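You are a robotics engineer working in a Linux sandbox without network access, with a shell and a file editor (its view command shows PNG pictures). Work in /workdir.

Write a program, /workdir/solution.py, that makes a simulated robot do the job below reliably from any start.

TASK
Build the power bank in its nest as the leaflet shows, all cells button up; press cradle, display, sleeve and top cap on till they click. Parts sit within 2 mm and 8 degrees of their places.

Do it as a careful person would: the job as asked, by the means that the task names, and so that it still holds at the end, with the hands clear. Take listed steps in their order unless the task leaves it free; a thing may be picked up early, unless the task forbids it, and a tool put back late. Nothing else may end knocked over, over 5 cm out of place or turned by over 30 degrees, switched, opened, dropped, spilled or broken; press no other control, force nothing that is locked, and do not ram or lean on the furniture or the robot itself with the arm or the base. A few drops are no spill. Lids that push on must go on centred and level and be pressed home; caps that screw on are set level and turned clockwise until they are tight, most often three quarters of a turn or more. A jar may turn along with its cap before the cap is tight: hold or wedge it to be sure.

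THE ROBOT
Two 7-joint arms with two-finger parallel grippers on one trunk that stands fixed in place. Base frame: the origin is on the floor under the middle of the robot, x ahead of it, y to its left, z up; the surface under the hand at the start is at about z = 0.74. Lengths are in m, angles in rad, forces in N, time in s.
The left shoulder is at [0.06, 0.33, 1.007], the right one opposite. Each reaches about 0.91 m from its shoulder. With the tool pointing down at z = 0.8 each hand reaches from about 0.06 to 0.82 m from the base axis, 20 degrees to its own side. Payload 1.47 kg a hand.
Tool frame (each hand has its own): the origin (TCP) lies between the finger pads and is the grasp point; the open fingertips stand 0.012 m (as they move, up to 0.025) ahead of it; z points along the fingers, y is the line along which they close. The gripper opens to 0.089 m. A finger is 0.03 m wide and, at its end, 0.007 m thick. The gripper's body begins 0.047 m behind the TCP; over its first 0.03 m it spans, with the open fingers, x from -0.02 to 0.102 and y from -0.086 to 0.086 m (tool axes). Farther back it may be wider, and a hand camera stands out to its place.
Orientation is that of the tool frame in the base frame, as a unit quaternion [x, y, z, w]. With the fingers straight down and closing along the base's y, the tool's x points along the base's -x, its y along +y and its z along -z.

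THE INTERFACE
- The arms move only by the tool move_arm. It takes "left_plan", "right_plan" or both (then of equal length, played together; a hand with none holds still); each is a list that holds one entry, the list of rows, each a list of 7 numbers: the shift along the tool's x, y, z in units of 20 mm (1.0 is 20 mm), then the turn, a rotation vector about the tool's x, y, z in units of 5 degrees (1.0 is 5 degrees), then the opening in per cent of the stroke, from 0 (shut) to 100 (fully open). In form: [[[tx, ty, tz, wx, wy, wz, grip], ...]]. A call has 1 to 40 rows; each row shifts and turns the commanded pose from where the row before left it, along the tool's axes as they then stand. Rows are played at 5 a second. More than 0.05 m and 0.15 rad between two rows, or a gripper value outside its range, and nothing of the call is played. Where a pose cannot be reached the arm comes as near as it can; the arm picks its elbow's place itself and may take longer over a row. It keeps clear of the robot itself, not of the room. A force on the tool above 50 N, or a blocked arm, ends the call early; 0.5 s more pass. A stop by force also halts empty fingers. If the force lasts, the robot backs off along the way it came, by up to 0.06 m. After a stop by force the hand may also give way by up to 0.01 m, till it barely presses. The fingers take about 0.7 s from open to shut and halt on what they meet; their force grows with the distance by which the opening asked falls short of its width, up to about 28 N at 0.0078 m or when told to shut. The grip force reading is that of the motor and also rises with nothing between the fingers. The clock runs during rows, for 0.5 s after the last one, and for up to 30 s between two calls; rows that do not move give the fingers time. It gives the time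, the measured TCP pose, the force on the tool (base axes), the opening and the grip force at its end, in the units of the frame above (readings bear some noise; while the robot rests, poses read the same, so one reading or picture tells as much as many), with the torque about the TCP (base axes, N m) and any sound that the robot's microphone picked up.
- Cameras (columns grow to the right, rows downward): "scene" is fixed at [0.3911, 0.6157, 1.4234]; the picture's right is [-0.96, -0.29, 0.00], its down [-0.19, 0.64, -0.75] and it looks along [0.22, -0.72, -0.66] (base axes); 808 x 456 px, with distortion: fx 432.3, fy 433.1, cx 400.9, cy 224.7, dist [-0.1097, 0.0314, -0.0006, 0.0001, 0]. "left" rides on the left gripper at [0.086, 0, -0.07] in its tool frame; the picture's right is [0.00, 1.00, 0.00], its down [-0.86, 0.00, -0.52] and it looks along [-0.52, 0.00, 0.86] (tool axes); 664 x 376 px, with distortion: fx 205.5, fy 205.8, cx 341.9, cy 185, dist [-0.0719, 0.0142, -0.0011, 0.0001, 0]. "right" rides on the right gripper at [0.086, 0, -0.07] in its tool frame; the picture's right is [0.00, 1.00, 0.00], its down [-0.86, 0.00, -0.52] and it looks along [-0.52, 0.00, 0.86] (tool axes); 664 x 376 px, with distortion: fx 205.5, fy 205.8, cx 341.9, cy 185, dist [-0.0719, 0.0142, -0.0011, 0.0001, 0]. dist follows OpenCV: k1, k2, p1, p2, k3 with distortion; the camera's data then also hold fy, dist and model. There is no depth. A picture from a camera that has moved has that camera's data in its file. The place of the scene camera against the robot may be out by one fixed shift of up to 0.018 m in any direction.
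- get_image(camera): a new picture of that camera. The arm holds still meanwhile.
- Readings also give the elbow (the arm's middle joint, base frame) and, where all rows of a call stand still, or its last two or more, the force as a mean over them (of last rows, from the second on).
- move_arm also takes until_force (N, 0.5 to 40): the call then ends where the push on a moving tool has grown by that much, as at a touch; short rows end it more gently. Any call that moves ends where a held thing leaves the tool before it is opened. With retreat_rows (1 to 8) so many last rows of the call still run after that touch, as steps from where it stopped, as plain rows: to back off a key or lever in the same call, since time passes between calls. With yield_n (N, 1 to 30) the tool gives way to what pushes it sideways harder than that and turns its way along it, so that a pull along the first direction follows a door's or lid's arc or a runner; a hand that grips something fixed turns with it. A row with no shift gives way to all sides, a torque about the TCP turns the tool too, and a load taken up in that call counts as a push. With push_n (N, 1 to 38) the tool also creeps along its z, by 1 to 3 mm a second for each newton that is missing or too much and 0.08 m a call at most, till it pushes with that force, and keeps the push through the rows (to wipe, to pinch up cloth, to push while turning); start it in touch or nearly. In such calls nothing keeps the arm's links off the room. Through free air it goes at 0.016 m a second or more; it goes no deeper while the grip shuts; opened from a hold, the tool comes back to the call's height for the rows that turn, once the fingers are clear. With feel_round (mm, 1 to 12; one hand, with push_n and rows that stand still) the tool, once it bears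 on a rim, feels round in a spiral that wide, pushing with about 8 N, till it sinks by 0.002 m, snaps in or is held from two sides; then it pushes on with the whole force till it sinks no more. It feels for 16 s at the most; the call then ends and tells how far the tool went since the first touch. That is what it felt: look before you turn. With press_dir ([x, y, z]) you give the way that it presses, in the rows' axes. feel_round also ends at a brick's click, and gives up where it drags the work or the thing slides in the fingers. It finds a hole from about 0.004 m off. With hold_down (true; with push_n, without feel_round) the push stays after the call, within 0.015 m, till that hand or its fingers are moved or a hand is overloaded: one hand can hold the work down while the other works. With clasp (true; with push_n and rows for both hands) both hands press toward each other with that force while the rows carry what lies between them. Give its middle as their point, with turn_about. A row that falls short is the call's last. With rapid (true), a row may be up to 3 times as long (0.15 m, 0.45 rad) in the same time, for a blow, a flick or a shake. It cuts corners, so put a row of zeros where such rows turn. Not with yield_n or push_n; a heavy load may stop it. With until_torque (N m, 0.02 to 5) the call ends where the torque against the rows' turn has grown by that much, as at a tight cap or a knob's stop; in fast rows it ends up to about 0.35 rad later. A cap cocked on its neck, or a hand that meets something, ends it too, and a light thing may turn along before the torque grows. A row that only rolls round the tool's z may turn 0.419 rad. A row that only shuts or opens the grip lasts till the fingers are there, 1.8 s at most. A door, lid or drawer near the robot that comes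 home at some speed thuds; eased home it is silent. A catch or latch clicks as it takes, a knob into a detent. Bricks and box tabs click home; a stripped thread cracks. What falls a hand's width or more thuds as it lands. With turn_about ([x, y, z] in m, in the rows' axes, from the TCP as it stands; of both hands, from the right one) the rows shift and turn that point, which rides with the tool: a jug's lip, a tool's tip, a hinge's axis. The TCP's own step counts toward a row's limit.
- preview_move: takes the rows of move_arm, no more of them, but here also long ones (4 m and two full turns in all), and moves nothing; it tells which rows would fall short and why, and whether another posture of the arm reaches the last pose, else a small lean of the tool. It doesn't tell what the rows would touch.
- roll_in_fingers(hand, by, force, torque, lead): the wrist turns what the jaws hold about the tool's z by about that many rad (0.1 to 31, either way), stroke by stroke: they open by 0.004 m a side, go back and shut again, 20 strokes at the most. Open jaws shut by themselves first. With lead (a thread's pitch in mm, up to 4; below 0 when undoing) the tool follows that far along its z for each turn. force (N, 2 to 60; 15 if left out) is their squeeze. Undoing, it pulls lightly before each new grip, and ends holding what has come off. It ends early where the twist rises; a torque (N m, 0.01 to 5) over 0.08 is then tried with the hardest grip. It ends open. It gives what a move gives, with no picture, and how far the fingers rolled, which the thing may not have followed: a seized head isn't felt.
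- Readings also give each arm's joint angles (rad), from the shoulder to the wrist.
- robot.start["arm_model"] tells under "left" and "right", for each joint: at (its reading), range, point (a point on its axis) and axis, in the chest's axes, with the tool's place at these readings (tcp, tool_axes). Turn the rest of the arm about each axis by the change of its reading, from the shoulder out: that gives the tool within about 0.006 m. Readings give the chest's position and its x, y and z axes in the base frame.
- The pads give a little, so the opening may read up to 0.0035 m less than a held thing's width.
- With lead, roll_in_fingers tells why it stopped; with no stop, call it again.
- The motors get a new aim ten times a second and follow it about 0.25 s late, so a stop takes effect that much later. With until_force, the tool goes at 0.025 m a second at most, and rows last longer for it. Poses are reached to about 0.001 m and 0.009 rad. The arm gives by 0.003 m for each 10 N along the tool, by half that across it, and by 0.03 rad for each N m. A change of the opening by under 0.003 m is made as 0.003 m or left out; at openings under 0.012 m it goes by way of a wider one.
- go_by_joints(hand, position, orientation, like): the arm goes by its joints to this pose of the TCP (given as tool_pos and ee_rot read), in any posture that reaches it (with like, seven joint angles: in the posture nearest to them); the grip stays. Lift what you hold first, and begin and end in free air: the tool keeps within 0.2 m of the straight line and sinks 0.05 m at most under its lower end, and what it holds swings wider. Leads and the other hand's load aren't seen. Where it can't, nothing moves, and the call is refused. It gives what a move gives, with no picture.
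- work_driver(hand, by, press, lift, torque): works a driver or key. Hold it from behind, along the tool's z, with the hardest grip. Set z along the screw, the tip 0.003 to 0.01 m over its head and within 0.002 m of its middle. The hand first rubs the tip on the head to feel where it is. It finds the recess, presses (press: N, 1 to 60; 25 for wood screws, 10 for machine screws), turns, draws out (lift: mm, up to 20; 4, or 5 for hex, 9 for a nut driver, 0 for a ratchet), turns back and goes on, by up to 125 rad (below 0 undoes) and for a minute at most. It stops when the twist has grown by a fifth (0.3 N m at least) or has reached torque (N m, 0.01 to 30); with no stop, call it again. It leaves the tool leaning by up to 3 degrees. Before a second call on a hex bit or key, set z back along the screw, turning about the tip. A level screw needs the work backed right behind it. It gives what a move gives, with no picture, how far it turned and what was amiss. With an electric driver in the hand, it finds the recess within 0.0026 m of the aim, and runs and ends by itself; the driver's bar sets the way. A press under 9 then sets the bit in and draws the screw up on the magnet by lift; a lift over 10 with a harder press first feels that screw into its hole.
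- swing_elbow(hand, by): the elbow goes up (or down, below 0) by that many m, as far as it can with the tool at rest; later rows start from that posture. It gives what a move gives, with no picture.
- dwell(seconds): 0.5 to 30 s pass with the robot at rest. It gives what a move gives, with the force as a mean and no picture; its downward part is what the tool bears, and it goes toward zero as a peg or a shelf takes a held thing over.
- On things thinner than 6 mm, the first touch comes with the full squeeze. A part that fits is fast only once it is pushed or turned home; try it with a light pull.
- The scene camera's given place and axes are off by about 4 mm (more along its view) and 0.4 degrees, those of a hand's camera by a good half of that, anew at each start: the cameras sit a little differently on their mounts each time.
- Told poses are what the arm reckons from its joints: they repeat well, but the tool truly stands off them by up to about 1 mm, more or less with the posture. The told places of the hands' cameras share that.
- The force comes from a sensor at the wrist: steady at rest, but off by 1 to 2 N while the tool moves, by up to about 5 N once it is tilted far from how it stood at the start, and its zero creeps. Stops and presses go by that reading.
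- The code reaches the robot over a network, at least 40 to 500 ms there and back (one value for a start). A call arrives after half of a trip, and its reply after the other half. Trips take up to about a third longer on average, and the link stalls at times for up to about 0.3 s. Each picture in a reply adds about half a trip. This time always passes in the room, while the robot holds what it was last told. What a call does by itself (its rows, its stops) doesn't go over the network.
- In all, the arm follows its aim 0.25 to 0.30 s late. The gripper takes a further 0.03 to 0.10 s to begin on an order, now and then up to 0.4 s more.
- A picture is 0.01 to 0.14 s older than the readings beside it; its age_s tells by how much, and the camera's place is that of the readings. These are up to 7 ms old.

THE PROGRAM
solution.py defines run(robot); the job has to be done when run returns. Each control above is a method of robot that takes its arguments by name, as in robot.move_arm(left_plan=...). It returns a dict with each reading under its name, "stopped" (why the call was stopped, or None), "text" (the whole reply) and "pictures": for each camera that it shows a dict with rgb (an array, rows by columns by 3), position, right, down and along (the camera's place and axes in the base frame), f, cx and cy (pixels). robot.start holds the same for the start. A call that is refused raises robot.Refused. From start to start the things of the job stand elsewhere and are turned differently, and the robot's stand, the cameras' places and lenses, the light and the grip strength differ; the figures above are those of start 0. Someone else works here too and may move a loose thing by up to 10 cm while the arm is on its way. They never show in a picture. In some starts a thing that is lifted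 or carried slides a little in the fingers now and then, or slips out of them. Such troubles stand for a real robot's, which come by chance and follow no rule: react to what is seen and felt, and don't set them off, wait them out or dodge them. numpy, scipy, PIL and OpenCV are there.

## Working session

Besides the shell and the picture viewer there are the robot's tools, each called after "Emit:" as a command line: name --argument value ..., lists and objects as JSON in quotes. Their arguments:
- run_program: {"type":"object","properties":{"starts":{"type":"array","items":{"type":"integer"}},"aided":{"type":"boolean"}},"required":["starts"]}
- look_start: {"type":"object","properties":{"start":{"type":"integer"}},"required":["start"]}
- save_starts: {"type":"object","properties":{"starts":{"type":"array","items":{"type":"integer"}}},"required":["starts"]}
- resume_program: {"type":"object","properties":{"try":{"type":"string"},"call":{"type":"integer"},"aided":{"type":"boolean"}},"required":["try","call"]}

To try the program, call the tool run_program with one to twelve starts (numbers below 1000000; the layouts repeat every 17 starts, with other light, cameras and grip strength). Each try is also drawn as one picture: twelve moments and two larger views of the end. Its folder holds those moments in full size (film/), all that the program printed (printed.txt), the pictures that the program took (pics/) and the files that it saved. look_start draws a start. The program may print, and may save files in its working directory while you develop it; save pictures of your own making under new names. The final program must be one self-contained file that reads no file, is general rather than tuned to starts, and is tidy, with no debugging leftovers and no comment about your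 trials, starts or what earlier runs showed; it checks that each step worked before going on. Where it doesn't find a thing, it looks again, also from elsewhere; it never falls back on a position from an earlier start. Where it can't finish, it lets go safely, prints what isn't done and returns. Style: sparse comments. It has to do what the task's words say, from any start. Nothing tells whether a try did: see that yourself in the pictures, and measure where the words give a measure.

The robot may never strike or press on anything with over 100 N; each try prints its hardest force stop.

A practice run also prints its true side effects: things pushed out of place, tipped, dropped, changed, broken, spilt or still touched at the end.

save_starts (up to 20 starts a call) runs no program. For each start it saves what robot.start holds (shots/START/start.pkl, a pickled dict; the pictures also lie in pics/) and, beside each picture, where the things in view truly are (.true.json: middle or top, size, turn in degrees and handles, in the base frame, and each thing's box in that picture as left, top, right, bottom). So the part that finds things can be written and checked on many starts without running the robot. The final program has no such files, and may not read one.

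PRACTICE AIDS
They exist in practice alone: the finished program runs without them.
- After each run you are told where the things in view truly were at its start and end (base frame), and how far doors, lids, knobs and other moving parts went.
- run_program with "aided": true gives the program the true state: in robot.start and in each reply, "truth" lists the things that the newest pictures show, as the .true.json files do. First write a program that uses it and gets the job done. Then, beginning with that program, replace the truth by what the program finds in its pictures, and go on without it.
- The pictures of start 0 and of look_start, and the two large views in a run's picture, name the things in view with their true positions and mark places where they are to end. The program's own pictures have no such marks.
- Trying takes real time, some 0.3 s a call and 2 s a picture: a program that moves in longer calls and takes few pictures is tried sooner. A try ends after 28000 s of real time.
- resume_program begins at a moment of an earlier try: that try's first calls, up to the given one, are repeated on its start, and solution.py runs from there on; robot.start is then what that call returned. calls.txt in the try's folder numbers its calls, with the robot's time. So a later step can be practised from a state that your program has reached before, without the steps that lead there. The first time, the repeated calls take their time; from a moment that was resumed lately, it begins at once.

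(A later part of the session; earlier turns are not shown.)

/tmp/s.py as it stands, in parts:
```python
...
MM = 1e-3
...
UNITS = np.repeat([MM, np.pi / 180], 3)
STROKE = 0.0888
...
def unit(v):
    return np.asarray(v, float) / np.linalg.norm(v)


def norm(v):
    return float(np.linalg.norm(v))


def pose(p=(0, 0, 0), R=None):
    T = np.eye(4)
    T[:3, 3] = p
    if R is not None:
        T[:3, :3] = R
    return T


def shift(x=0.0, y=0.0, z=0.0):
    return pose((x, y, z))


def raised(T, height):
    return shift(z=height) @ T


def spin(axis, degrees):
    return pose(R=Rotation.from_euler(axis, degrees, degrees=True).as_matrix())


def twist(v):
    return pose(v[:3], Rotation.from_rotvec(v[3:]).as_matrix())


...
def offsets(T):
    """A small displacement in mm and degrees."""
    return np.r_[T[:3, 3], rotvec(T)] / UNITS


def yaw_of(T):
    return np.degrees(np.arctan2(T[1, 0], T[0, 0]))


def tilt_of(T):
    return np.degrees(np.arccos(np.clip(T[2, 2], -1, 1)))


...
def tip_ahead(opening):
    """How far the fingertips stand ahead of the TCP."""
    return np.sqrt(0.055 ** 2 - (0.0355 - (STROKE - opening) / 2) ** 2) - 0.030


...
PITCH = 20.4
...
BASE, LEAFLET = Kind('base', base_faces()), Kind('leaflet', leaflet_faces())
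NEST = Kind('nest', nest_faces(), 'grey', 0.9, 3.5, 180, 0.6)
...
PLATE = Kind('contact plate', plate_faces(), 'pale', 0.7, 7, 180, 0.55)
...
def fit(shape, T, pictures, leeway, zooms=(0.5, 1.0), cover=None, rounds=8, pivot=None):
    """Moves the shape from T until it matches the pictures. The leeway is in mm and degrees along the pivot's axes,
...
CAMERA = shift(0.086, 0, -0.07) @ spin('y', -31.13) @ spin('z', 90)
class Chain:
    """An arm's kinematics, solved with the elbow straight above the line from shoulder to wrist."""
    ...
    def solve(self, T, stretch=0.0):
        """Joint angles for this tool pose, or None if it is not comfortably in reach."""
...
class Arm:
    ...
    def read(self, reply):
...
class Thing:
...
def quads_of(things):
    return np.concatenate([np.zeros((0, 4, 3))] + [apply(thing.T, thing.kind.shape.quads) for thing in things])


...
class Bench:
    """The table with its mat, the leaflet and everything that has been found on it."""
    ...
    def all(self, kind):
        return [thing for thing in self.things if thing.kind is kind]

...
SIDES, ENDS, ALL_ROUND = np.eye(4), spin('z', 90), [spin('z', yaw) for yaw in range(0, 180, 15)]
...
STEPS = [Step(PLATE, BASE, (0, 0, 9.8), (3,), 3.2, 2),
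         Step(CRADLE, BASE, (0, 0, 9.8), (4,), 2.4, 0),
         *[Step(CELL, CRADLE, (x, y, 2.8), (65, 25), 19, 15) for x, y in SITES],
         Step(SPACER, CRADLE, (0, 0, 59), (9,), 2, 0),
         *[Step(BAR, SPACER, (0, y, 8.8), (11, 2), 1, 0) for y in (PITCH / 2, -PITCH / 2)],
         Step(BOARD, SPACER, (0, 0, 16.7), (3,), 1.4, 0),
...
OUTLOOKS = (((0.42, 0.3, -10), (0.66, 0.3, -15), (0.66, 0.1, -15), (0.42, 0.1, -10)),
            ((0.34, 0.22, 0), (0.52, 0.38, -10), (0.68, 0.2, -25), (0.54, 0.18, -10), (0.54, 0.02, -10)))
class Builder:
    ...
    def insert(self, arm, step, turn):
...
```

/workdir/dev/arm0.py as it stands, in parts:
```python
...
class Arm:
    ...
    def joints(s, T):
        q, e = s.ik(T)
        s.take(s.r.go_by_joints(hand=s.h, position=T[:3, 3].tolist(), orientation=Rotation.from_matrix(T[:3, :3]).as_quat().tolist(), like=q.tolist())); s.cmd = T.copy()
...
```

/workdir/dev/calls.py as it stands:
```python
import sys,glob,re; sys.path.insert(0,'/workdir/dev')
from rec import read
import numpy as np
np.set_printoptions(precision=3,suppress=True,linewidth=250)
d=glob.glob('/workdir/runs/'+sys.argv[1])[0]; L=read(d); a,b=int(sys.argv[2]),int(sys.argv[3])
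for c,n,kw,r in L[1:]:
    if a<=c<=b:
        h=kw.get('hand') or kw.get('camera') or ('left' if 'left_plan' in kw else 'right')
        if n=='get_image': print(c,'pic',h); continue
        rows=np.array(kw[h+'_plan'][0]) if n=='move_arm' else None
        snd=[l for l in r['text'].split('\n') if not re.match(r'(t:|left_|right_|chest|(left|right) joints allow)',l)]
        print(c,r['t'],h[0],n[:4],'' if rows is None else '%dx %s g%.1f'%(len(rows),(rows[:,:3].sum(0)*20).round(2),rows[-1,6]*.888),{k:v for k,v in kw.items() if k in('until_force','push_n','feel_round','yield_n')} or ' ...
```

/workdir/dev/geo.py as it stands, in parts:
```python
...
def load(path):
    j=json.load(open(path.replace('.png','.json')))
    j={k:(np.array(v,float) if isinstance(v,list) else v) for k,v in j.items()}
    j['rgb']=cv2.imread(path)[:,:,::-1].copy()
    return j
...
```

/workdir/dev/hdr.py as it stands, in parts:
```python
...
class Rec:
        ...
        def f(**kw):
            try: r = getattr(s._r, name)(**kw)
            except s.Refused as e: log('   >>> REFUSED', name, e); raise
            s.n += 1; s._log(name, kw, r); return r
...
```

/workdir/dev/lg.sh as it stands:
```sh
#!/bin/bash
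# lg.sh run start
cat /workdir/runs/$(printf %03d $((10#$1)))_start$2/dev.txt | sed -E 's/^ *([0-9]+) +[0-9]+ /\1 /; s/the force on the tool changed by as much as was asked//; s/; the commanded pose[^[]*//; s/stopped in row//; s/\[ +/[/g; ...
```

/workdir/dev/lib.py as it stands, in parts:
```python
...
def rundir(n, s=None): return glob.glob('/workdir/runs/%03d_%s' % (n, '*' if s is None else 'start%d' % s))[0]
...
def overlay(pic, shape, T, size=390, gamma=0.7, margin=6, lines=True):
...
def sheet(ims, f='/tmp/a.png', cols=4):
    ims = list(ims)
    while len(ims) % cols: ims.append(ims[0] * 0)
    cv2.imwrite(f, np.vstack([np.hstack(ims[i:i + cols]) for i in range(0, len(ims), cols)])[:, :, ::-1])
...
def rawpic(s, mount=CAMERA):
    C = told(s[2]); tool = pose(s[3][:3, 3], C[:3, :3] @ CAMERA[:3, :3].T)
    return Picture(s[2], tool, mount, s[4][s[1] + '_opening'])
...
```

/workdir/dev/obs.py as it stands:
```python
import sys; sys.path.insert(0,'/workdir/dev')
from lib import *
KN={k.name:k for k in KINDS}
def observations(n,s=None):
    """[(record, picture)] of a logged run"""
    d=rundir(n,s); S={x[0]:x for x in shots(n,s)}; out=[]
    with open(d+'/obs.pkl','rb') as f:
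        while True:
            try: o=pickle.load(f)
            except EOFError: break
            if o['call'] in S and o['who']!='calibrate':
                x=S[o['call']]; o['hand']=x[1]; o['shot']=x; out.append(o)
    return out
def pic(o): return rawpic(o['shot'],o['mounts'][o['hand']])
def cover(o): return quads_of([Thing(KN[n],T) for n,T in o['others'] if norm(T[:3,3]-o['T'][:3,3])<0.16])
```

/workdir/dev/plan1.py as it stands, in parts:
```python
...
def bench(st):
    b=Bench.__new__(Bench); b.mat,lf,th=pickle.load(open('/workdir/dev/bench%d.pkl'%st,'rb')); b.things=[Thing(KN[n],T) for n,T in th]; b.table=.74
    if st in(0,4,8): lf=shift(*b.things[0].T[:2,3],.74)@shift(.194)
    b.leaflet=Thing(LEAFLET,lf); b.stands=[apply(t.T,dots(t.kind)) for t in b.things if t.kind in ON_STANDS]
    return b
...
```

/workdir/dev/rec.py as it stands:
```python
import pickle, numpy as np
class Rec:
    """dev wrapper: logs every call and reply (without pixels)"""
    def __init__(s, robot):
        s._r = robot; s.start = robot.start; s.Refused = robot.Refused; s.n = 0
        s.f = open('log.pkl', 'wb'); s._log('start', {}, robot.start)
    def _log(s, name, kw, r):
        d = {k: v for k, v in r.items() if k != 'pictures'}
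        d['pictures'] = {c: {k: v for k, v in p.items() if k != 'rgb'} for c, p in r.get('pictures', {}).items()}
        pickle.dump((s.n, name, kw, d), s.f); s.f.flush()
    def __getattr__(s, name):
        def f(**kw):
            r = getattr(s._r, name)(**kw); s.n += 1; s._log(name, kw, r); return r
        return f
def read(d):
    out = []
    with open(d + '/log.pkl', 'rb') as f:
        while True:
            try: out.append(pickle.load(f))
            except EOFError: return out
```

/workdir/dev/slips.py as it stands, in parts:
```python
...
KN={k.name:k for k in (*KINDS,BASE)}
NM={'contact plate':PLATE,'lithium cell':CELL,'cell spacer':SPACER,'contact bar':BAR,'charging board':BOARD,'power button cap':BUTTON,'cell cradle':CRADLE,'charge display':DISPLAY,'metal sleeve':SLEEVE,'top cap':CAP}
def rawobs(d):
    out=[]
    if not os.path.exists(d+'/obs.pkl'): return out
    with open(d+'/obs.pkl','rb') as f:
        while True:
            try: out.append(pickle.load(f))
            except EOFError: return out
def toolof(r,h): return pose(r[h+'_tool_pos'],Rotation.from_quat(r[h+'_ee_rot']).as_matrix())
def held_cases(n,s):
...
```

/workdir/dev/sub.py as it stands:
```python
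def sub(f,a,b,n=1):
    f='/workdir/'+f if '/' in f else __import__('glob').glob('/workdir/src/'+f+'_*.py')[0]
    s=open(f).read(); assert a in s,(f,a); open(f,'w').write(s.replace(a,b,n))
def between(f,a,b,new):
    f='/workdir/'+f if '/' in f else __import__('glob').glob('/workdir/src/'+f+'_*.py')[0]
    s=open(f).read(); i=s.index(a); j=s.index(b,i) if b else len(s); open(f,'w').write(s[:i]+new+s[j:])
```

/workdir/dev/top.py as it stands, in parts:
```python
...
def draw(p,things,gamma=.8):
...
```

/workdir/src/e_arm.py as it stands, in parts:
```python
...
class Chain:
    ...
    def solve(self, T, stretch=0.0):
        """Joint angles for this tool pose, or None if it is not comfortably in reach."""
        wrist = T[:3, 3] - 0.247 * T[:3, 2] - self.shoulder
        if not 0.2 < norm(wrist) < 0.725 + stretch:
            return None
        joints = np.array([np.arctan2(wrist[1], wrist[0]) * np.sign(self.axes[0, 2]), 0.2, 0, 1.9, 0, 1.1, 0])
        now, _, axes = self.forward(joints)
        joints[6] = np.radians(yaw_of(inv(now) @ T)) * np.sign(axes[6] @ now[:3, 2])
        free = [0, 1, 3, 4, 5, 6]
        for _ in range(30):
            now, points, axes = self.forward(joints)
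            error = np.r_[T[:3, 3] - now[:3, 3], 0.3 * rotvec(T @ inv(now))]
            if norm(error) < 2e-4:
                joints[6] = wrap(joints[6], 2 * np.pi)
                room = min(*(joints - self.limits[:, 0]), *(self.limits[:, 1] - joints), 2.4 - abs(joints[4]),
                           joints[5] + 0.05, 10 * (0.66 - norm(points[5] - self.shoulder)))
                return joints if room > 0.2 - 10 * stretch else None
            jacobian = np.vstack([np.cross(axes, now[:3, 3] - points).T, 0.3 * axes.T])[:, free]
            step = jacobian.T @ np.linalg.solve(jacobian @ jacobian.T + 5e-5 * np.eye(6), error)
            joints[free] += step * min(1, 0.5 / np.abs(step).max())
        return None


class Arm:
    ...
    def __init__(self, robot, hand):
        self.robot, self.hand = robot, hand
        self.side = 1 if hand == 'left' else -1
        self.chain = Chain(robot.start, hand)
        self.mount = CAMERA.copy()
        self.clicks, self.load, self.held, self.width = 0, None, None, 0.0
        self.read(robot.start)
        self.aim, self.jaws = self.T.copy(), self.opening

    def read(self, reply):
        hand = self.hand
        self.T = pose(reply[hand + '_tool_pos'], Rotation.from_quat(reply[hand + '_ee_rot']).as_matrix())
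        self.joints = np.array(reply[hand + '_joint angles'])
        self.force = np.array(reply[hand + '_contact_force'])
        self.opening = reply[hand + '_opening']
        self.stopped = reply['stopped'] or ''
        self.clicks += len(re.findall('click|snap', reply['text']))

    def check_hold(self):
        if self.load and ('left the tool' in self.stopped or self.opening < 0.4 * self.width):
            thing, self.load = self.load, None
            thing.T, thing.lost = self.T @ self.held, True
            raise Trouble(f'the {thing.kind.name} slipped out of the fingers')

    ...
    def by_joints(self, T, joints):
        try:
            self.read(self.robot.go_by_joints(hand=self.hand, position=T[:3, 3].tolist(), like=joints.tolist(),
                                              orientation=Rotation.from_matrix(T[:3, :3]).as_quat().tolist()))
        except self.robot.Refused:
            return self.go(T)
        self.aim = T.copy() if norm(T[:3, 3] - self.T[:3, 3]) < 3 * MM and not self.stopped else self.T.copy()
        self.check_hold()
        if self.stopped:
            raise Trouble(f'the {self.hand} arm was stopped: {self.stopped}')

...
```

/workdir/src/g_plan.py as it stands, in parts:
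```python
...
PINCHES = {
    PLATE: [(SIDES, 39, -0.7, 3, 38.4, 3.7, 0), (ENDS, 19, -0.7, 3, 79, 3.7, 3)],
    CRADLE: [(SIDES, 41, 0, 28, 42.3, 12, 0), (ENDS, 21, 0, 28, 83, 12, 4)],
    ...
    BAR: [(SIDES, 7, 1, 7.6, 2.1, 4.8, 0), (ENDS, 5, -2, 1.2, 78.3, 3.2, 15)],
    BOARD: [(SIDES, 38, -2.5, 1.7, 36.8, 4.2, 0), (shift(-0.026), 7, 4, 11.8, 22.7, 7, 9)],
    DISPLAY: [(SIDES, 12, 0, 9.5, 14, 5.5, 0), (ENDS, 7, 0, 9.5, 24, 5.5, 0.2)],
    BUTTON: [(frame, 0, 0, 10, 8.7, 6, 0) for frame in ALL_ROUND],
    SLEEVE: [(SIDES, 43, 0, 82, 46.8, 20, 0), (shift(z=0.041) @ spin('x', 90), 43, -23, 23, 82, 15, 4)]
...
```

```bash
cd /workdir && for s in 1 2 7; do echo "## $s"; W=130 dev/lg.sh 15 $s | grep "SLID\|FEEL\|TROUBLE\|STAGE\|TOUCH\|thud" | grep -v "contact bar 0" | head -14; done; python3 dev/calls.py 015_start6 46 49;python3 dev/calls.py 015_start6 82 85; echo; dev/lg.sh 15 6 | sed -n '19,28p'; dev/lg.sh 15 4 | head; dev/lg.sh 15 11 | grep -v found | head -20
```

```text
## 1
54 FEEL [-1.6 0.98 1.46] [0.3 -1.3 0.5] : it sank and bears again, or is held from
68 in hand cradle 0.57 [0.79 -0.07 0.22 0.82 -2.4 -0.02] SLID 0.7 [0.1 -0.01 4.06 0.27 0.02 0.07]
107 FEEL [-0.17 0.1 12.67] [-0.9 0.2 1.1] ): it sank and bears again, or is held fro
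127 FEEL [1.82 -0.84 11.43] [0.4 2.4 1.4] 
173 in hand cell 0.4 [-0.09 -0.12 0.01 0.96 -0.3 0.17] SLID 0.46 [0.6 -0.14 -0.98 0.84 -2.75 0.11]
192 FEEL [-4.43 -0.89 12.56] [2.9 1. 3.7] 
203 TROUBLE the cell slipped out of the fingers
279 FEEL [2.68 0.1 4.73] [-1.8 -0.8 3.5] 
281 FEEL [-0.3 1.1 1.43] [-1.3 -5.1 3.8] 
297 FEEL [1.86 -0.42 0.94] [0. -0.5 -0.1] : it sank and bears again, or is held from
324 >>> heard: thud
324 TROUBLE the display slipped out of the fingers
350 TROUBLE the display cannot be taken hold of
376 TROUBLE the display cannot be taken hold of
## 2
87 FEEL [-3.71 2.28 0.36] [1. -2.6 4.5] 
148 in hand cell 0.52 [0.95 0.02 0.08 0.03 0.15 -0.] SLID 0.6 [-0.49 -0. 2.71 0.06 0.5 -0.]
169 FEEL [1.11 -0.44 10.22] [-0.8 -0.3 0.1] : it sank and bears again, or is held from
234 FEEL [-0.41 -1.38 2.29] [-0.3 -0.5 0.4] : it sank and bears again, or is held from
236 FEEL [0.1 -1.6 1.29] [0.1 -0.5 2.5] 
252 FEEL [2.87 -1.62 7.34] [-1.2 0.5 3.4] 
254 FEEL [-1.3 -2.3 1.64] [-0.4 -0.1 0.7] : it sank and bears again, or is held from
261 FEEL [3.98 2.93 15.92] [-0.7 -0.2 3.3] 
268 FEEL [1.73 0.06 15.04] [-0.8 -0.3 3.2] 
275 FEEL [-0.7 0.07 15.28] [0.3 -0.6 3.6] 
276 TROUBLE the contact bar does not go in
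325 FEEL [-1.4 -2.21 11.47] [0. -0.7 2.9] 
327 FEEL [-1.4 -1.5 2.87] [-0.2 -0.2 0.6] : it sank and bears again, or is held from
334 FEEL [-1.08 -1.7 4.66] [0.2 -0.7 3.1] 
## 7
49 TROUBLE the contact plate was missed
268 FEEL [2.33 0.86 7.59] [-0.2 -0.4 4.6] 
270 FEEL [1.3 -1.3 7.49] [-0.8 -0.2 3.7] 
277 FEEL [-0.38 0.11 7.18] [-0.3 -0.5 5.] 
284 FEEL [-1.08 0.11 7.19] [0.7 -0.6 3.6] 
291 FEEL [0.15 -0.71 6.7] [0.4 -0.2 3.7] 
292 TROUBLE the contact bar does not go in
341 FEEL [-0.54 1.27 4.2] [-0.6 -0.9 0.9] : it sank and bears again, or is held from
343 FEEL [2.5 0.6 1.] [-1.2 -2. 4.2] 
359 FEEL [2.58 1.72 7.07] [-2.1 -0.7 5.9] 
361 FEEL [-1.4 1.7 7.07] [-0.6 -1.3 3.7] 
368 FEEL [0.3 2.28 6.89] [-0.9 -2.4 4.9] 
375 FEEL [2.46 2.72 6.5] [-1.2 0. 3.9] 
377 FEEL [2. -2.2 6.9] [-3.2 1.4 4.1] 
46 98.0 l move 6x [53.9  -0.13 68.39] g49.4  [495.5 195.4 788.9] [0.3, -0.4, -0.1] w48.8  
47 99.4 l move 3x [0.   0.   9.75] g49.4 {'until_force': 5} [495.7 195.3 778.8] [0.2, -0.6, -0.1] w48.8  
48 100.6 l move 2x [0. 0. 0.] g0.0  [496.1 194.9 781.6] [0.2, -0.2, -0.1] w0.0  stops so far: 1, the hardest at 50 N | stopped in row 1 (left hand): the force on the tool passed its limit at
49 102.3 l move 3x [-0.64  0.47 -6.85] g49.4  [495.1 195.5 789. ] [-0.2, -0.2, -0.2] w49.6  stops so far: 1, the hardest at 50 N
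82 159.6 l move 6x [54.47 -0.3  68.39] g49.4  [496.2 194.9 788.5] [0.4, -0.2, 0.0] w49.6  stops so far: 1, the hardest at 50 N
83 160.9 l move 3x [0.   0.   9.75] g49.4 {'until_force': 5} [496.4 195.2 778.8] [0.5, -0.2, 0.2] w49.6  stops so far: 1, the hardest at 50 N
84 162.0 l move 2x [0. 0. 0.] g0.0  [497.8 195.2 781. ] [0.1, -0.3, -0.2] w0.0  stops so far: 2, the hardest at 75 N | stopped in row 1 (left hand): the force on the tool passed its limit at
85 163.8 l move 3x [-0.29  1.42 -7.45] g49.4  [497.  195.6 788.9] [0.5, -0.3, -0.1] w48.8  stops so far: 2, the hardest at 75 N

128 in hand contact plate 0.64 [-0.46 0.05 -0.06 0.57 -0.87 -0.11]
129 lower [0.18 0.25 3.45] [-0.1 -0.4 -0.1]
130 FEEL [-8.32 -0.45 3.35] [0.6 -1.1 3.6] 
132 track base 0.69 [0.04 1.19 0.01 -0.01] [-0.13 1.37 -0.06]
132 inspect contact plate 0.5 [-0.38 2.94 -0.63 -2.22 -0.23 0.07]
134 track base 0.58 [-0.04 -1.93 0.03 0.03] [-0.17 -0.56 -0.03]
134 inspect contact plate 0.39 [-1.17 1.2 0.89 0.17 1.6 5.97]
134 TROUBLE the contact plate is not home
160 == STEP 0 contact plate cpu 68
160 TROUBLE the contact plate cannot be taken hold of
34 nest right [619.7 -84.47 746.11] -90.02
39 TROUBLE a pose is out of reach
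71 nest right [619.7 -84.34 745.87] -90.04
76 TROUBLE a pose is out of reach
108 nest right [619.61 -84.55 745.99] -90.05
113 TROUBLE a pose is out of reach
145 nest right [619.93 -84.44 745.91] -90.02
150 TROUBLE a pose is out of reach
182 nest right [619.9 -84.38 745.96] -90.02
187 TROUBLE a pose is out of reach
34 nest right [570.48 -35.17 746.82] -90.1
42 nest left [570.29 -34.99 746.03] -90.12
42 == STEP 0 contact plate cpu 28
42 grasp left direct 1.3 [-0. 0. 23.43] 0 38
45 sight contact plate 0.76 [0.33 -0.55 0.09 0. 0. -0.24] [495.27 95.09 755.88] 0.0 1
48 gripped 0.0 [-0.11 0.26] [0.19 -2.53 -3.84] [-0.7 0.3 3.8]
49 TROUBLE the contact plate was missed
76 == STEP 0 contact plate cpu 39
76 grasp left direct 1.3 [-0. 0. 23.43] 0 38
81 sight contact plate 0.72 [0.16 -0.08 0.05 -0. 0. -0.33] [484.27 95.19 755.83] 0.0 1
84 gripped 12.8 [0.19 0.66] [0.64 -1.82 -2.34] [1.1 1.2 5.]
85 TROUBLE the contact plate was missed
112 == STEP 0 contact plate cpu 54
112 grasp left direct 1.3 [-0. 0. 23.43] 0 38
117 sight contact plate 0.45 [-0.17 -0.04 -0.12 -0. 0. 0.37] [474.02 94.28 755.66] 0.0 1
120 gripped 11.6 [0.28 0.26] [-0.34 -2.29 -2.04] [-0.1 0.1 -0.2]
121 TROUBLE the contact plate was missed
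148 == STEP 0 contact plate cpu 68
148 grasp left direct 2.1 [-0. 0. 24.53] 0 38
155 sight contact plate 0.62 [-0.43 -0.27 -0.64 0.52 0.53 -0.16] [462.16 94.09 747.14] 0.7 2
```

```bash
cd /workdir && cat > dev/cont.py <<'E'
import sys; sys.path.insert(0,'/workdir/dev')
from slips import *
np.set_printoptions(precision=2)
L=read(rundir(int(sys.argv[1]),int(sys.argv[2]))); base=None
for c,n,kw,r in L:
    if n=='get_image' and int(sys.argv[3])<=c<=int(sys.argv[4]): print(c,'pic',[(t['centre'],t['yaw'],t['tilt']) for t in r.get('truth',[]) if any(k in t['name'] for k in sys.argv[5:]) and t['centre'][2]>.8])
    if n!='move_arm': continue
    h='left' if 'left_plan' in kw else 'right'; w=np.r_[r[h+'_contact_force'],r[h+'_ft_torque']]
    if 'until_force' not in kw and 'push_n' not in kw: base=w
    elif int(sys.argv[3])<=c<=int(sys.argv[4]):
        d=w-base; T=toolof(r,h); print(c,'feel' if 'push_n' in kw else 'low',(T[:3,3]*1e3).round(1),'ax',np.degrees(T[:2,2]).round(1),round(yaw_of(T),1),d[:3].round(1),(d[3:]*1e3).round(),'at',(np.array([-d[4],d[3]])/max(d[2],.3)*1e3).round(),(r['stopped'] or '')[28:80] if 'push_n' in kw else '', [l for l in r['text'].split('\n') if 'felt' in l or 'touch' in l][:1] if os.environ.get('V') else '')
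E
V=1 python3 dev/cont.py 15 7 262 292 bar spacer | cut -c1-330; python3 dev/cont.py 15 7 336 345 bar spacer;  python3 dev/cont.py 15 2 246 256 bar spacer; for s in 1 5; do grep -h -A14 "STEP 1[12] " runs/011_start$s/dev.txt | grep -i "lower\|feel\|inspect" | cut -c1-110; done; for s in 1 2 7; do dev/lg.sh 15 $s | grep -A9 "STEP \(0\|1\|10\|13\) " | grep "lower"| tr '\n' ' '; dev/lg.sh 15 $s | head -2; done
```

```text
264 pic [([0.57, 0.065, 0.825], -90.0, 0), ([0.58, 0.124, 0.877], -90.0, 0)]
266 pic [([0.57, 0.065, 0.825], -90.0, 0), ([0.58, 0.065, 0.843], -90.0, 0)]
267 low [581.2  67.6 858.8] ax [0.3 5.8] -89.7 [-0.3  0.3  0.6] [-50. -40.   0.] at [ 67. -83.]  []
268 feel [583.   68.6 856.9] ax [0.1 5.7] -88.9 [-0.5  0.1  4.7] [ 10.  40. -10.] at [-9.  2.]  ['the left tool went since the first touch: [0.0017, 0.0006, -0.001]']
269 low [583.3  68.4 856.9] ax [0.2 5.6] -89.9 [-0.5  0.2  1. ] [-30. -20. -10.] at [ 20. -30.]  []
270 feel [584.3  67.3 856.8] ax [0.3 5.6] -91.2 [-1.1  0.3  3.8] [  0. -30.  10.] at [8. 0.]  ['the left tool went since the first touch: [0.0008, -0.0011, -0.0002]']
273 pic [([0.57, 0.065, 0.825], -89.0, 0), ([0.578, 0.12, 0.881], -89.0, 8)]
275 pic [([0.57, 0.065, 0.825], -89.0, 0), ([0.58, 0.069, 0.838], -88.0, 8)]
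276 low [581.7  68.7 857.4] ax [0.1 5.4] -87.8 [0.  0.3 0.7] [10. 30. 10.] at [-43.  14.]  []
277 feel [580.8  68.2 856.5] ax [0.5 5.4] -88.7 [-0.5  0.   4.6] [ 70. -50.   0.] at [11. 15.]  ['the left tool went since the first touch: [-0.0012, -0.0007, -0.0007]']
280 pic [([0.57, 0.065, 0.825], -89.0, 0), ([0.577, 0.122, 0.881], -88.0, 9)]
282 pic [([0.57, 0.065, 0.825], -89.0, 0), ([0.58, 0.069, 0.838], -88.0, 9)]
283 low [579.9  69.5 857.2] ax [0.2 5.9] -88.2 [0.1 0.1 0.6] [10. 10. 10.] at [-17.  17.]  []
284 feel [578.9  69.  856.5] ax [0.3 5.5] -89.2 [ 0.7 -0.2  3.2] [ 60. -20.  30.] at [ 6. 19.]  ['the left tool went since the first touch: [-0.0012, -0.0008, -0.0004]']
287 pic [([0.57, 0.065, 0.825], -90.0, 0), ([0.578, 0.12, 0.881], -88.0, 8)]
289 pic [([0.57, 0.065, 0.825], -90.0, 0), ([0.58, 0.069, 0.839], -89.0, 9)]
290 low [579.8  66.8 856.5] ax [-0.1  5.8] -88.5 [ 0.  -0.2  0.6] [ 0. 10. 10.] at [-17.   0.]  []
291 feel [579.9  66.3 856. ] ax [0.4 5.9] -89.6 [0.1 0.  3.6] [110. -50.   0.] at [14. 31.]  ['the left tool went since the first touch: [0.0002, -0.0008, -0.0004]']
337 pic [([0.57, 0.065, 0.825], -90.0, 0), ([0.58, 0.125, 0.877], -90.0, 1)]
339 pic [([0.57, 0.065, 0.825], -90.0, 0), ([0.58, 0.067, 0.839], -90.0, 2)]
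340 low [581.   67.6 861.5] ax [0.1 1.5] -89.8 [-0.2  0.4  0.7] [-20. -20.   0.] at [ 29. -29.]  
341 feel [579.7  68.5 853.3] ax [0.1 0.9] -89.8 [-0.8 -0.1  0.6] [ -60. -100.    0.] at [ 167. -100.] : it sank and bears again, or is held from two sides 
342 low [580.7  68.5 853. ] ax [0.3 0.6] -90.0 [-0.4  0.1 -0.5] [-30. -50.   0.] at [ 167. -100.]  
343 feel [582.2  69.1 850.1] ax [0.1 0.6] -90.8 [-1.4 -1.2  3.9] [-20. -10.  20.] at [ 3. -5.]  
345 pic [([0.571, 0.064, 0.825], -90.0, 0), ([0.581, 0.065, 0.828], -90.0, 0)]
248 pic [([0.569, 0.015, 0.825], 90.0, 0), ([0.559, 0.075, 0.877], -90.0, 1), ([0.579, 0.015, 0.828], -90.0, 0)]
250 pic [([0.569, 0.015, 0.825], 90.0, 0), ([0.558, 0.015, 0.842], -90.0, 0), ([0.579, 0.015, 0.828], -90.0, 0)]
251 low [558.7  15.6 858.6] ax [0.1 6.2] -90.0 [-0.3  0.1  0.7] [ 10. -20. -10.] at [29. 14.]  
252 feel [561.4  14.  857. ] ax [-0.1  6.3] -89.0 [-0.8  0.8  3.7] [ 60.  10. -30.] at [-3. 16.]  
253 low [561.6  13.8 857. ] ax [0.1 6.4] -90.2 [-0.4  0.   0.9] [ 40. -30. -10.] at [33. 44.]  
254 feel [560.1  11.7 851.3] ax [0.3 5.2] -90.0 [0.  0.2 1. ] [-10.   0.   0.] at [ -0. -10.] : it sank and bears again, or is held from two sides 
 336    48 inspect contact bar 0.65 [ 0.3  -0.24  0.01 -0.    0.01 -0.04]
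 359    49 inspect contact bar 0.36 [ 0.21 -0.26  0.01  0.    0.01  0.14]
 334    53 feel  [ 1.39 -0.41  0.6 ] [-0.8  0.5  4.2] 1
 341    53 inspect contact bar 0.55 [ 0.26 -0.22  0.11 -0.04  0.02  0.06]
 364    55 inspect contact bar 0.39 [ 0.14 -0.35  0.03  0.01  0.01 -0.01]
53 lower [0.2 -0.12 3.56] [-0.6 0. 0.] 69 lower [0.18 -0.34 1.43] [-0.3 0. 0.4] 263 lower [-0.13 -0.45 0.09] [-0.3 -0.1 0.4] 312 lower [0.7 -0.53 0.75] [-0.1 -0.3 0.5] 34 nest right [569.87 14.87 746.31] -89.95
42 nest left [570.18 15.51 745.54] -90.0
53 lower [0.27 -0.18 1.44] [-0.2 -0.2 0.5] 66 lower [0.3 -0.12 1.62] [-0.2 -0.1 0.1] 218 lower [0.57 -0.61 0.34] [-0.7 0. 0.4] 34 nest right [569.95 15.02 746.29] -90.04
42 nest left [569.7 15.28 745.91] -89.99
89 lower [0.2 0.1 1.53] [0.4 -0.3 0.4] 106 lower [0.23 -0.42 1.25] [0.4 -0.4 0.3] 252 lower [0.56 -0.17 0.13] [0.1 -0.3 0.7] 399 lower [0.57 -0.68 0.11] [0.1 -0.4 0.9] 28 found display hard 0.61 0.53 [755.93 -77.28 744.76] 0
28 found display hard 0.6 0.0 [444. -26. 750.76] 0
```

```bash
cd /workdir && ls -l --time-style=+%H:%M runs/015_start*/film.png runs/015_start*/state42.pkl | awk '{print $6,$7}' | tr '\n' ' '; cat > dev/st.py <<'E'
import sys; sys.path.insert(0,'/workdir/dev')
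from slips import *
class A:
    def __init__(s,h): s.hand=h; s.side=1 if h=='left' else -1; s.chain=Chain(pickle.load(open('/workdir/shots/0/start.pkl','rb')),h); s.load=None
arms=[A('left'),A('right')]
def state(n,s,i):
    d=pickle.load(open(rundir(n,s)+'/state%d.pkl'%i,'rb')); b=Bench.__new__(Bench); vars(b).update(d['bench']); b.leaflet=Thing(LEAFLET,b.leaflet)
    def thing(x):
        t=Thing(KN[x['kind']],x['T']); vars(t).update(dict(x,kind=t.kind)); return t
    b.things,b.decoys=[thing(x) for x in b.things],[thing(x) for x in b.decoys]
    B=Builder.__new__(Builder); B.arms,B.bench,B.stack,B.parked=arms,b,[b.things[k] for k in d['stack']],set(); B.nest,=b.all(NEST)
    for a,x in zip(arms,d['arms']): vars(a).update({k:v for k,v in x.items() if k!='chain'})
    return B
def desc(t): return '%s %s yaw %.0f tilt %.0f'%(t.kind.name,(t.middle/MM).round(1),yaw_of(t.T),tilt_of(t.T))
E
sed -i 's/^KN=.*/KN={k.name:k for k in (*KINDS,BASE)}/' dev/obs.py
cat > /tmp/t.py <<'E'
import sys; sys.path.insert(0,'/workdir/dev')
from st import *
for s,c in ((1,350),(7,401),(3,107),(10,None),(0,78)):
    cs=sorted(int(f.split('state')[-1][:-4]) for f in glob.glob(rundir(15,s)+'/state*'))
    B=state(15,s,c if c in cs else cs[-1]); step=STEPS[len(B.stack)-1]
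    print(s,[desc(t) for t in B.bench.all(step.kind)],B.bench.mat.ravel(), [ (t['centre'],t['yaw'],t['tilt'],t['foot_top_z'],t['size']) for x in read(rundir(15,s))[-30:] for t in x[3].get('truth',[]) if NM.get(t['name']) is step.kind][-1:])
E
python3 /tmp/t.py; dev/lg.sh 15 1 | grep -A8 "324 TROUB"; grep "display" runs/015_start1/quiet.txt | grep "^ 350"; grep display runs/015_start7/quiet.txt | head -5;  dev/lg.sh 15 7 | grep "^28 " | head -12
```

```text
00:00 runs/015_start0/film.png 15:43 runs/015_start0/state42.pkl 00:00 runs/015_start1/film.png 15:43 runs/015_start1/state42.pkl 00:00 runs/015_start10/film.png 15:42 runs/015_start10/state42.pkl 00:00 runs/015_start11/film.png 15:43 runs/015_start11/state42.pkl 00:00 runs/015_start2/film.png 15:43 runs/015_start2/state42.pkl 00:00 runs/015_start3/film.png 15:42 runs/015_start3/state42.pkl 00:00 runs/015_start4/film.png 00:00 runs/015_start5/film.png 00:00 runs/015_start6/film.png 15:42 runs/015_start6/state42.pkl 00:00 runs/015_start7/film.png 15:43 runs/015_start7/state42.pkl 00:00 runs/015_start8/film.png 00:00 runs/015_start9/film.png 15:43 runs/015_start9/state42.pkl 1 ['display [594.   43.7 752.4] yaw 97 tilt 90'] [ 0.442 -0.322  0.738  0.352] [([0.56, 0.113, 0.753], -166.0, 90, [0.746, 0.76], [0.024, 0.014, 0.01])]
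7 ['display [778.9 -86.5 751.7] yaw 175 tilt 90'] [ 0.442 -0.272  0.738  0.404] [([0.641, 0.4, 0.751], -166.0, 0, [0.746, 0.756], [0.024, 0.014, 0.01])]
3 ['contact plate [ 460.2 -175.8  747.6] yaw 129 tilt 11'] [ 0.442 -0.372  0.738  0.302] [([0.513, 0.092, 0.754], -95.0, 17, [0.746, 0.762], [0.079, 0.038, 0.003])]
10 ['contact plate [ 479.5 -127.4  747.8] yaw 71 tilt 0'] [ 0.442 -0.324  0.738  0.352] [([0.473, 0.145, 0.753], -94.0, 15, [0.746, 0.76], [0.079, 0.038, 0.003])]
0 ['contact plate [473.6 -76.5 741.5] yaw 54 tilt 0'] [ 0.492 -0.372  0.788  0.302] [([0.617, -0.035, 0.76], -80.0, 4, [0.756, 0.764], [0.079, 0.038, 0.003])]
324 TROUBLE the display slipped out of the fingers
350 found display hard 0.55 0.39 [748.23 -86.37 744.3] 0
350 found display hard 0.54 0.43 [755.85 -177.83 744.3] 0
350 found display hard 0.53 0.42 [755.79 -163.13 744.3] 0
350 found display hard 0.53 0.41 [755.8 -131.94 744.3] 0
350 found display hard 0.53 0.4 [748.23 -62.19 744.3] 0
350 found display hard 0.56 0.59 [775.36 167.94 746.44] 90
350 found display hard 0.53 0.6 [551.15 -227.96 752.44] 90
350 found display hard 0.5 0.4 [538.27 -230.35 752.44] 90
  28    35   found display  0.61 0.13 [750.59 -80.57 744.76] 0
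  28    35   found display  0.6 0.0 [444.   -26.   750.76] 0
  28    35   found display  0.56 0.29 [748.96   0.26 744.76] 0
  28    35   found display  0.54 0.21 [ 749.53 -100.7   744.76] 0
  28    35   found display  0.53 0.25 [ 749.01 -114.16  744.76] 0
28 found display hard 0.61 0.53 [755.93 -77.28 744.76] 0
28 found display hard 0.6 0.0 [444. -26. 750.76] 0
28 found display hard 0.56 0.47 [756.46 -5.75 744.76] 0
28 found display hard 0.54 0.49 [755.93 -98.06 744.76] 0
28 found display hard 0.53 0.48 [755.92 -117.5 744.76] 0
28 found display hard 0.57 0.39 [389.98 -31.12 746.9] 90
28 found display hard 0.57 0.59 [775.88 221.01 746.9] 90
28 found display hard 0.53 0.49 [728.21 -281.14 746.9] 90
28 found display hard 0.52 0.58 [757.43 -52.69 746.9] 90
28 found display hard 0.5 0.0 [582. 32. 752.9] 90
28 found display hard 0.53 0.43 [452.35 -29.36 747.2] 176
28 found display hard 0.52 0.54 [755.92 -77.23 744.76] 180
```

```bash
cd /workdir && cat dev/top.py; cat >> dev/st.py <<'E'
@functools.cache
def allshots(n,s):
    d=rundir(n,s); L=read(d); fs=sorted(glob.glob(d+'/pics/*.png'),key=lambda f:int(os.path.basename(f).split('_')[0]))
    k=sum(1 for x in L if x[1]=='get_image'); fs=fs[len(fs)-k:]; out=[]; last=L[0][3]
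    for c,name,kw,r in L:
        if name!='get_image': last=r
        else:
            h=kw['camera']; p=dict(r['pictures'][h],file=fs[len(out)]); out.append((c,h,p,toolof(last,h),dict(last,truth=r.get('truth',[]))))
    return out
@functools.cache
def mounts(n,s):
    M={}
    for l in open(rundir(n,s)+'/quiet.txt'):
        if 'calibrate' in l: M[l.split()[3]]=twist(np.array(l[l.index('[')+1:l.index(']')].split(),float)*UNITS)@CAMERA
    return M
def load(n,s,x):
    x[2]['rgb']=cv2.imread(x[2]['file'])[:,:,::-1]; p=rawpic(x,mounts(n,s)[x[1]]); del x[2]['rgb']; p.call,p.truth,p.file=x[0],x[4]['truth'],x[2]['file']; return p
def picat(n,s,c): return load(n,s,next(x for x in allshots(n,s) if x[0]==c))
def surveys(n,s):
    """lists of the calls of the first-round surveys"""
    c=[x[0] for x in allshots(n,s) if any(norm((x[3][0,3]-a,abs(x[3][1,3])-b))<.012 for a,b,_ in OUTLOOKS[0]) and x[3][2,3]>.91]
    return [c[i:i+8] for i in range(0,len(c)-7,8)]
def truthof(ps):
    out=[]
    for p in ps:
        out+=[t for t in p.truth if not any(u['name']==t['name'] and norm(np.subtract(u['centre'],t['centre']))<.008 for u in out)]
    return out
E
cat > /tmp/t.py <<'E'
import sys; sys.path.insert(0,'/workdir/dev')
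from st import *
from top import draw
ims=[]
for s in (0,1,2,3,4,6,7,8,9,10,11):
    ps=[picat(15,s,c) for c in surveys(15,s)[0]]; b=Bench(ps); T=b.leaflet.T; tr=truthof(ps)
    base=[t['centre'] for t in tr if 'base' in t['name']][0]
    print(s,T[:2,3]-base[:2],yaw_of(T).round(1),(b.mat-base[:2]).ravel(),[(t['name'],t['centre'],t['yaw']) for t in tr if t['name'] not in NM and 'base' not in t['name']])
    if s in (1,7): ims+=[draw(ps[i],[b.leaflet]) for i in (1,6)]
sheet(ims,cols=2)
E
python3 /tmp/t.py; python3 dev/calls.py 015_start1 200 203; python3 dev/calls.py 015_start1 321 324
```

```text
import sys; sys.path.insert(0,'/workdir/dev')
from obs import *
def draw(p,things,gamma=.8):
    im=(255*(p.light.clip(0,255)/255)**(gamma/GAMMA)).astype(np.uint8).copy()
    for t in things:
        r=apply(inv(p.frame)@t.T,t.kind.shape.corners)
        for i,j in itertools.combinations(range(8),2):
            if bin(i^j).count('1')==1:
                q=np.linspace(r[i],r[j],30); q=q[q[:,2]>.03]; u=p.pixels(q[None])[0] if len(q) else []
                u=[x for x in u if x[0]!=-9]
                if len(u)>1: cv2.polylines(im,[np.int32(np.array(u)*16)],False,(255,0,255),1,cv2.LINE_AA,4)
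    return im
if __name__=='__main__':
    ims=[]
    for a in sys.argv[1:]:
        st,ks=a.split(':'); ps,tr=survey(int(st)); mat,lf,th=pickle.load(open('/workdir/dev/bench%s.pkl'%st,'rb'))
        ims+=[draw(ps[int(k)],[Thing(KN[n],T) for n,T in th]+[Thing(LEAFLET,lf)]) for k in ks]
    sheet(ims,cols=2)
200 380.1 r move 3x [-0.89  0.87 25.45] g29.4  [ 729.7 -246.4  841.7] [-0.7, 0.2, -0.1] w28.9  
201 381.9 r move 5x [ 0.    0.   19.79] g29.4 {'until_force': 5} [ 730.3 -246.   821.7] [-1.0, 0.1, 0.3] w28.9  
202 383.2 r move 2x [0. 0. 0.] g0.0  [ 730.1 -246.   822.2] [-0.8, 0.0, 0.5] w18.1  
203 384.7 r move 4x [  0.     0.   -97.94] g0.0  [ 729.4 -246.2  907.8] [-1.0, 0.0, 0.2] w0.0  stopped in row 4 (right hand): the held thing left the tool; the commanded pose is now the measured one
321 617.2 l move 5x [ 0.    0.   18.85] g25.0 {'until_force': 5} [650.6 368.  772.9] [-0.1, -0.5, -0.1] w24.8  
322 618.6 l move 2x [0. 0. 0.] g0.0  [650.7 367.8 772.9] [-0.2, -0.5, 0.0] w14.1  
323 620.4 l move 5x [ -14.07   12.59 -121.87] g0.0  [650.4 367.6 896.2] [-0.5, -0.6, -0.3] w14.1  
324 623.2 l go_b   [604.  145.7 898.7] [-1.4, -2.5, -1.2] w0.0  heard: thud | stopped (left hand): the held thing left the tool; the commanded pose is now the measured oneTraceback (most recent call last):
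  File "/tmp/t.py", line 7, in <module>
    base=[t['centre'] for t in tr if 'base' in t['name']][0]
         ~~~~~~~~~~~~~~~~~~~~~~~~~~~~~~~~~~~~~~~~~~~~~~~~^^^
IndexError: list index out of range
```

View /tmp/a.png

```text
The path /tmp/a.png does not exist. Please provide a valid path.
```

```bash
cd /workdir && cat > /tmp/t.py <<'E'
import sys; sys.path.insert(0,'/workdir/dev')
from st import *
from top import draw
ims=[]
for s in (0,1,2,3,4,6,7,8,9,10,11):
    ps=[picat(15,s,c) for c in surveys(15,s)[0]]; b=Bench(ps); T=b.leaflet.T; tr=truthof(ps)
    base=np.array([t['centre'] for t in tr if 'board' in t['name']][0])
    print(s,T[:2,3]-base[:2],yaw_of(T).round(1),(b.mat-base[:2]).ravel(),[(t['name'],t['centre'],t['yaw']) for t in tr if t['name'] not in NM and 'base' not in t['name']])
    if s in (1,7): ims+=[draw(ps[i],[b.leaflet]) for i in (1,6)]
sheet(ims,cols=2)
E
python3 /tmp/t.py
```

```text
0 [ 0.17  -0.204] 0.5 [-0.158 -0.592  0.138  0.082] []
1 [ 0.164 -0.256] 0.0 [-0.158 -0.594  0.138  0.084] []
2 [ 0.168 -0.258] 0.0 [-0.158 -0.594  0.138  0.082] []
3 [ 0.164 -0.244] 0.0 [-0.158 -0.592  0.138  0.082] []
4 [ 0.166 -0.254] 0.0 [-0.158 -0.592  0.138  0.084] []
6 [ 0.16  -0.296] -0.5 [-0.158 -0.592  0.138  0.084] []
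7 [ 0.164 -0.254] 0.0 [-0.158 -0.592  0.138  0.084] []
8 [ 0.166 -0.252] 0.0 [-0.158 -0.592  0.138  0.084] []
9 [ 0.164 -0.294] -1.0 [-0.158 -0.592  0.138  0.082] []
10 [ 0.164 -0.254] 0.0 [-0.158 -0.594  0.138  0.082] []
11 [ 0.164 -0.26 ] -0.5 [-0.158 -0.594  0.138  0.084] []
```

View /tmp/a.png

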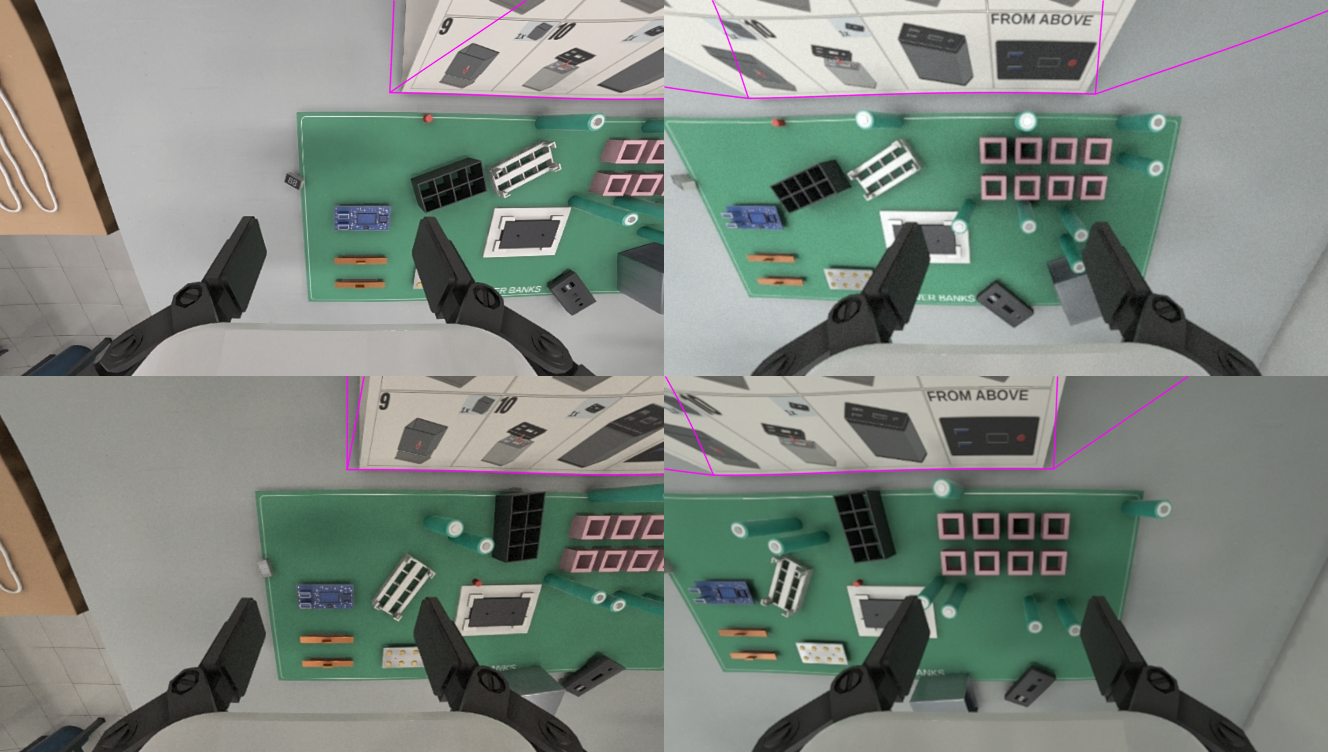

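```bash
cd /workdir && cat > /tmp/t.py <<'E'
import sys; sys.path.insert(0,'/workdir/dev')
from st import *
np.set_printoptions(precision=1)
for s in (1,2,7,9):
    for x in held_cases(15,s):
        if not x['first']: continue
        p=picat(15,s,x['call']); k=x['kind']; o=x['o']; T=x['T0']
        cov=quads_of([Thing(KN[n],M) for n,M in o['others'] if norm(M[:3,3]-T[:3,3])<0.16])
        pads=p.tool@shift(z=tip_ahead(x['w'])-4*MM); pads=pads@spin('y',np.degrees(np.arctan2(-pads[2,0],-pads[2,2])))
        ms=[fit(k.shape,T,[p],lw,cover=cov,pivot=pads) for lw in ((0.5, 0.25, 0.15, 1, 0.6, 0.3),(0.5, 0.25, 5, 1, 0.6, 0.3),(0.5, 0.25, 5, 1, 8, 0.3))]
        if max(m.score for m in ms)>ms[0].score+.015 or x['t'] and (x['t']['tilt']%90>1 or abs(x['d'][2])>1.7):
            print(s,x['call'],k.name[-7:],x['t'] and (x['d'].round(1).tolist(),x['t']['tilt']),*['%.2f %s'%(m.score,offsets(inv(pads)@m.T@inv(T)@pads)[[0,2,4]]) for m in ms])
E
python3 /tmp/t.py
```

```text
1 173 cell ([-1.9, -0.3, -1.4], 1) 0.42 [-0.1  0.  -0.3] 0.51 [-0.3 -3.2 -0.3] 0.47 [ 0.  -0.4 -2.6]
1 309 g board ([1.4, 0.2, 0.2], 3) 0.40 [1.4 0.1 0.1] 0.39 [ 0.6  1.5 -0.4] 0.39 [ 0.4  1.7 -0.9]
2 321 act bar ([-0.3, 0.3, -0.4], 2) 0.57 [-0.1 -0.   0.1] 0.59 [ 0.2 -0.9  0. ] 0.58 [ 0.2 -0.4  1.4]
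2 543 act bar ([-0.2, -0.4, -0.4], 0) 0.55 [-0.  -0.   0.1] 0.57 [ 0.2 -1.   0. ] 0.57 [0.2 0.  2.6]
7 264 act bar ([1.4, 0.2, -0.7], 0) 0.59 [ 0.3  0.  -0. ] 0.61 [ 0.1 -2.1  0. ] 0.61 [ 0.1 -1.5  1.5]
7 337 act bar ([0.8, 0.0, -0.3], 1) 0.61 [ 0.5  0.  -0.1] 0.64 [ 0.2 -1.3  0. ] 0.64 [ 0.2 -1.   0.8]
7 355 act bar ([1.0, -0.1, -0.7], 3) 0.59 [ 0.6  0.  -0.1] 0.58 [0.3 0.9 0. ] 0.58 [0.3 1.2 0.6]
9 160 t plate ([-0.9, 0.3, -2.0], 4) 0.47 [-1.7 -0.1  0.9] 0.52 [-0.8 -1.8  1.8] 0.62 [-0.7 -2.8  3.9]
9 375 act bar ([0.7, 0.2, 0.3], 2) 0.61 [ 0.4  0.  -0. ] 0.61 [0.3 0.2 0. ] 0.60 [0.3 0.6 1.1]
9 619 display ([0.1, -0.3, 0.2], 2) 0.88 [ 0.2  0.  -1. ] 0.88 [ 0.3 -0.  -0.9] 0.89 [-0.   0.2 -2. ]
```

```bash
cd /workdir && cp -r src dev/src_v2 && cat > /tmp/e.py <<'E'
import sys; sys.path.insert(0,'/workdir/dev')
from sub import *
# arm
sub('e',"""        return None


class Arm:
    \"\"\"`aim` is the pose that the robot was last told, `load` the thing in the hand and `held` its pose there.\"\"\"
""","""        return None

    def within_reach(self, T):
        inward = unit((self.shoulder - T[:3, 3]) * (1, 1, 0))
        nearer = (pose(inward * way) @ T for way in np.arange(0, 0.1, 0.01))
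        return next((pulled for pulled in nearer if self.solve(raised(pulled, 0.01)) is not None), T)


class Arm:
    \"\"\"`aim` is the pose that the robot was last told, `load` the thing in the hand, `held` its pose there and
    `bias` what makes this arm's readings agree with the other's.\"\"\"
""")
sub('e',"self.mount = CAMERA.copy()","self.mount, self.bias = CAMERA, np.zeros(3)")
sub('e',"self.T.copy(), self.opening\n","self.T.copy(), min(self.opening, STROKE)\n")
sub('e',"pose(reply[hand + '_tool_pos'], Rot","pose(self.bias + reply[hand + '_tool_pos'], Rot")
sub('e',"""    def check_hold(self):
        if self.load and ('left the tool' in self.stopped or self.opening < 0.4 * self.width):""","""    def rebase(self, offset):
        self.bias, self.T, self.aim = self.bias + offset, pose(offset) @ self.T, pose(offset) @ self.aim

    def check_hold(self):
        if self.load and ('left the tool' in self.stopped or self.opening < max(0.4 * self.width, self.width - 0.006)):""")
sub('e',"""            self.read(self.robot.go_by_joints(hand=self.hand, position=T[:3, 3].tolist(), like=joints.tolist(),
                                              orientation=Rotation.from_matrix(T[:3, :3]).as_quat().tolist()))""",
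"""            self.read(self.robot.go_by_joints(hand=self.hand, position=(T[:3, 3] - self.bias).tolist(),
                                              orientation=Rotation.from_matrix(T[:3, :3]).as_quat().tolist(),
                                              like=joints.tolist()))""")
# grasps
sub('g',"PLATE: [(SIDES, 39, -0.7, 3, 38.4, 3.7, 0), (ENDS, 19, -0.7, 3, 79, 3.7, 3)],","PLATE: [(shift(x * PITCH * MM), 1, 2.9, 3.5, 29.1, 0.6, 4 * abs(x)) for x in (-1, 0, 1)]\n           + [(ENDS, 1, 2.9, 3.5, 69.9, 0.6, 3)],")
sub('g',"BOARD: [(SIDES, 38, -2.5, 1.7, 36.8, 4.2, 0)","BOARD: [(SIDES, 38, -4, 1.7, 36.8, 5.7, 0)")
sub('g',"DISPLAY: [(SIDES, 12, 0, 9.5, 14, 5.5, 0), (ENDS, 7, 0, 9.5, 24, 5.5, 0.2)]","DISPLAY: [(SIDES, 12, 0, 9.5, 14, 6, 0), (ENDS, 7, 0, 9.5, 24, 6, 0.2)]")
sub('g',"(frame, 0, 0, 10, 8.7, 6, 0)","(frame, 0, 0, 10, 8.7, 6.5, 0)")
E
python3 /tmp/e.py; cat > /tmp/t.py <<'E'
import sys; sys.path.insert(0,'/workdir/dev')
from st import *
ims=[]
for s,c in ((1,45),(1,50),(10,None),(6,119)):
    O=[o for o in rawobs(rundir(15,s)) if o['kind']=='contact plate' and (c is None or o['call']==c)]; o=O[-1]; p=picat(15,s,o['call']); print(s,o['call'])
    ims+=[overlay(p,PLATE.shape,o['T'],lines=False,gamma=1.3),overlay(p,PLATE.shape,o['T'],gamma=1.3)]
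sheet(ims)
E
python3 /tmp/t.py
```

```text
1 45
1 50
10 81
6 119
```

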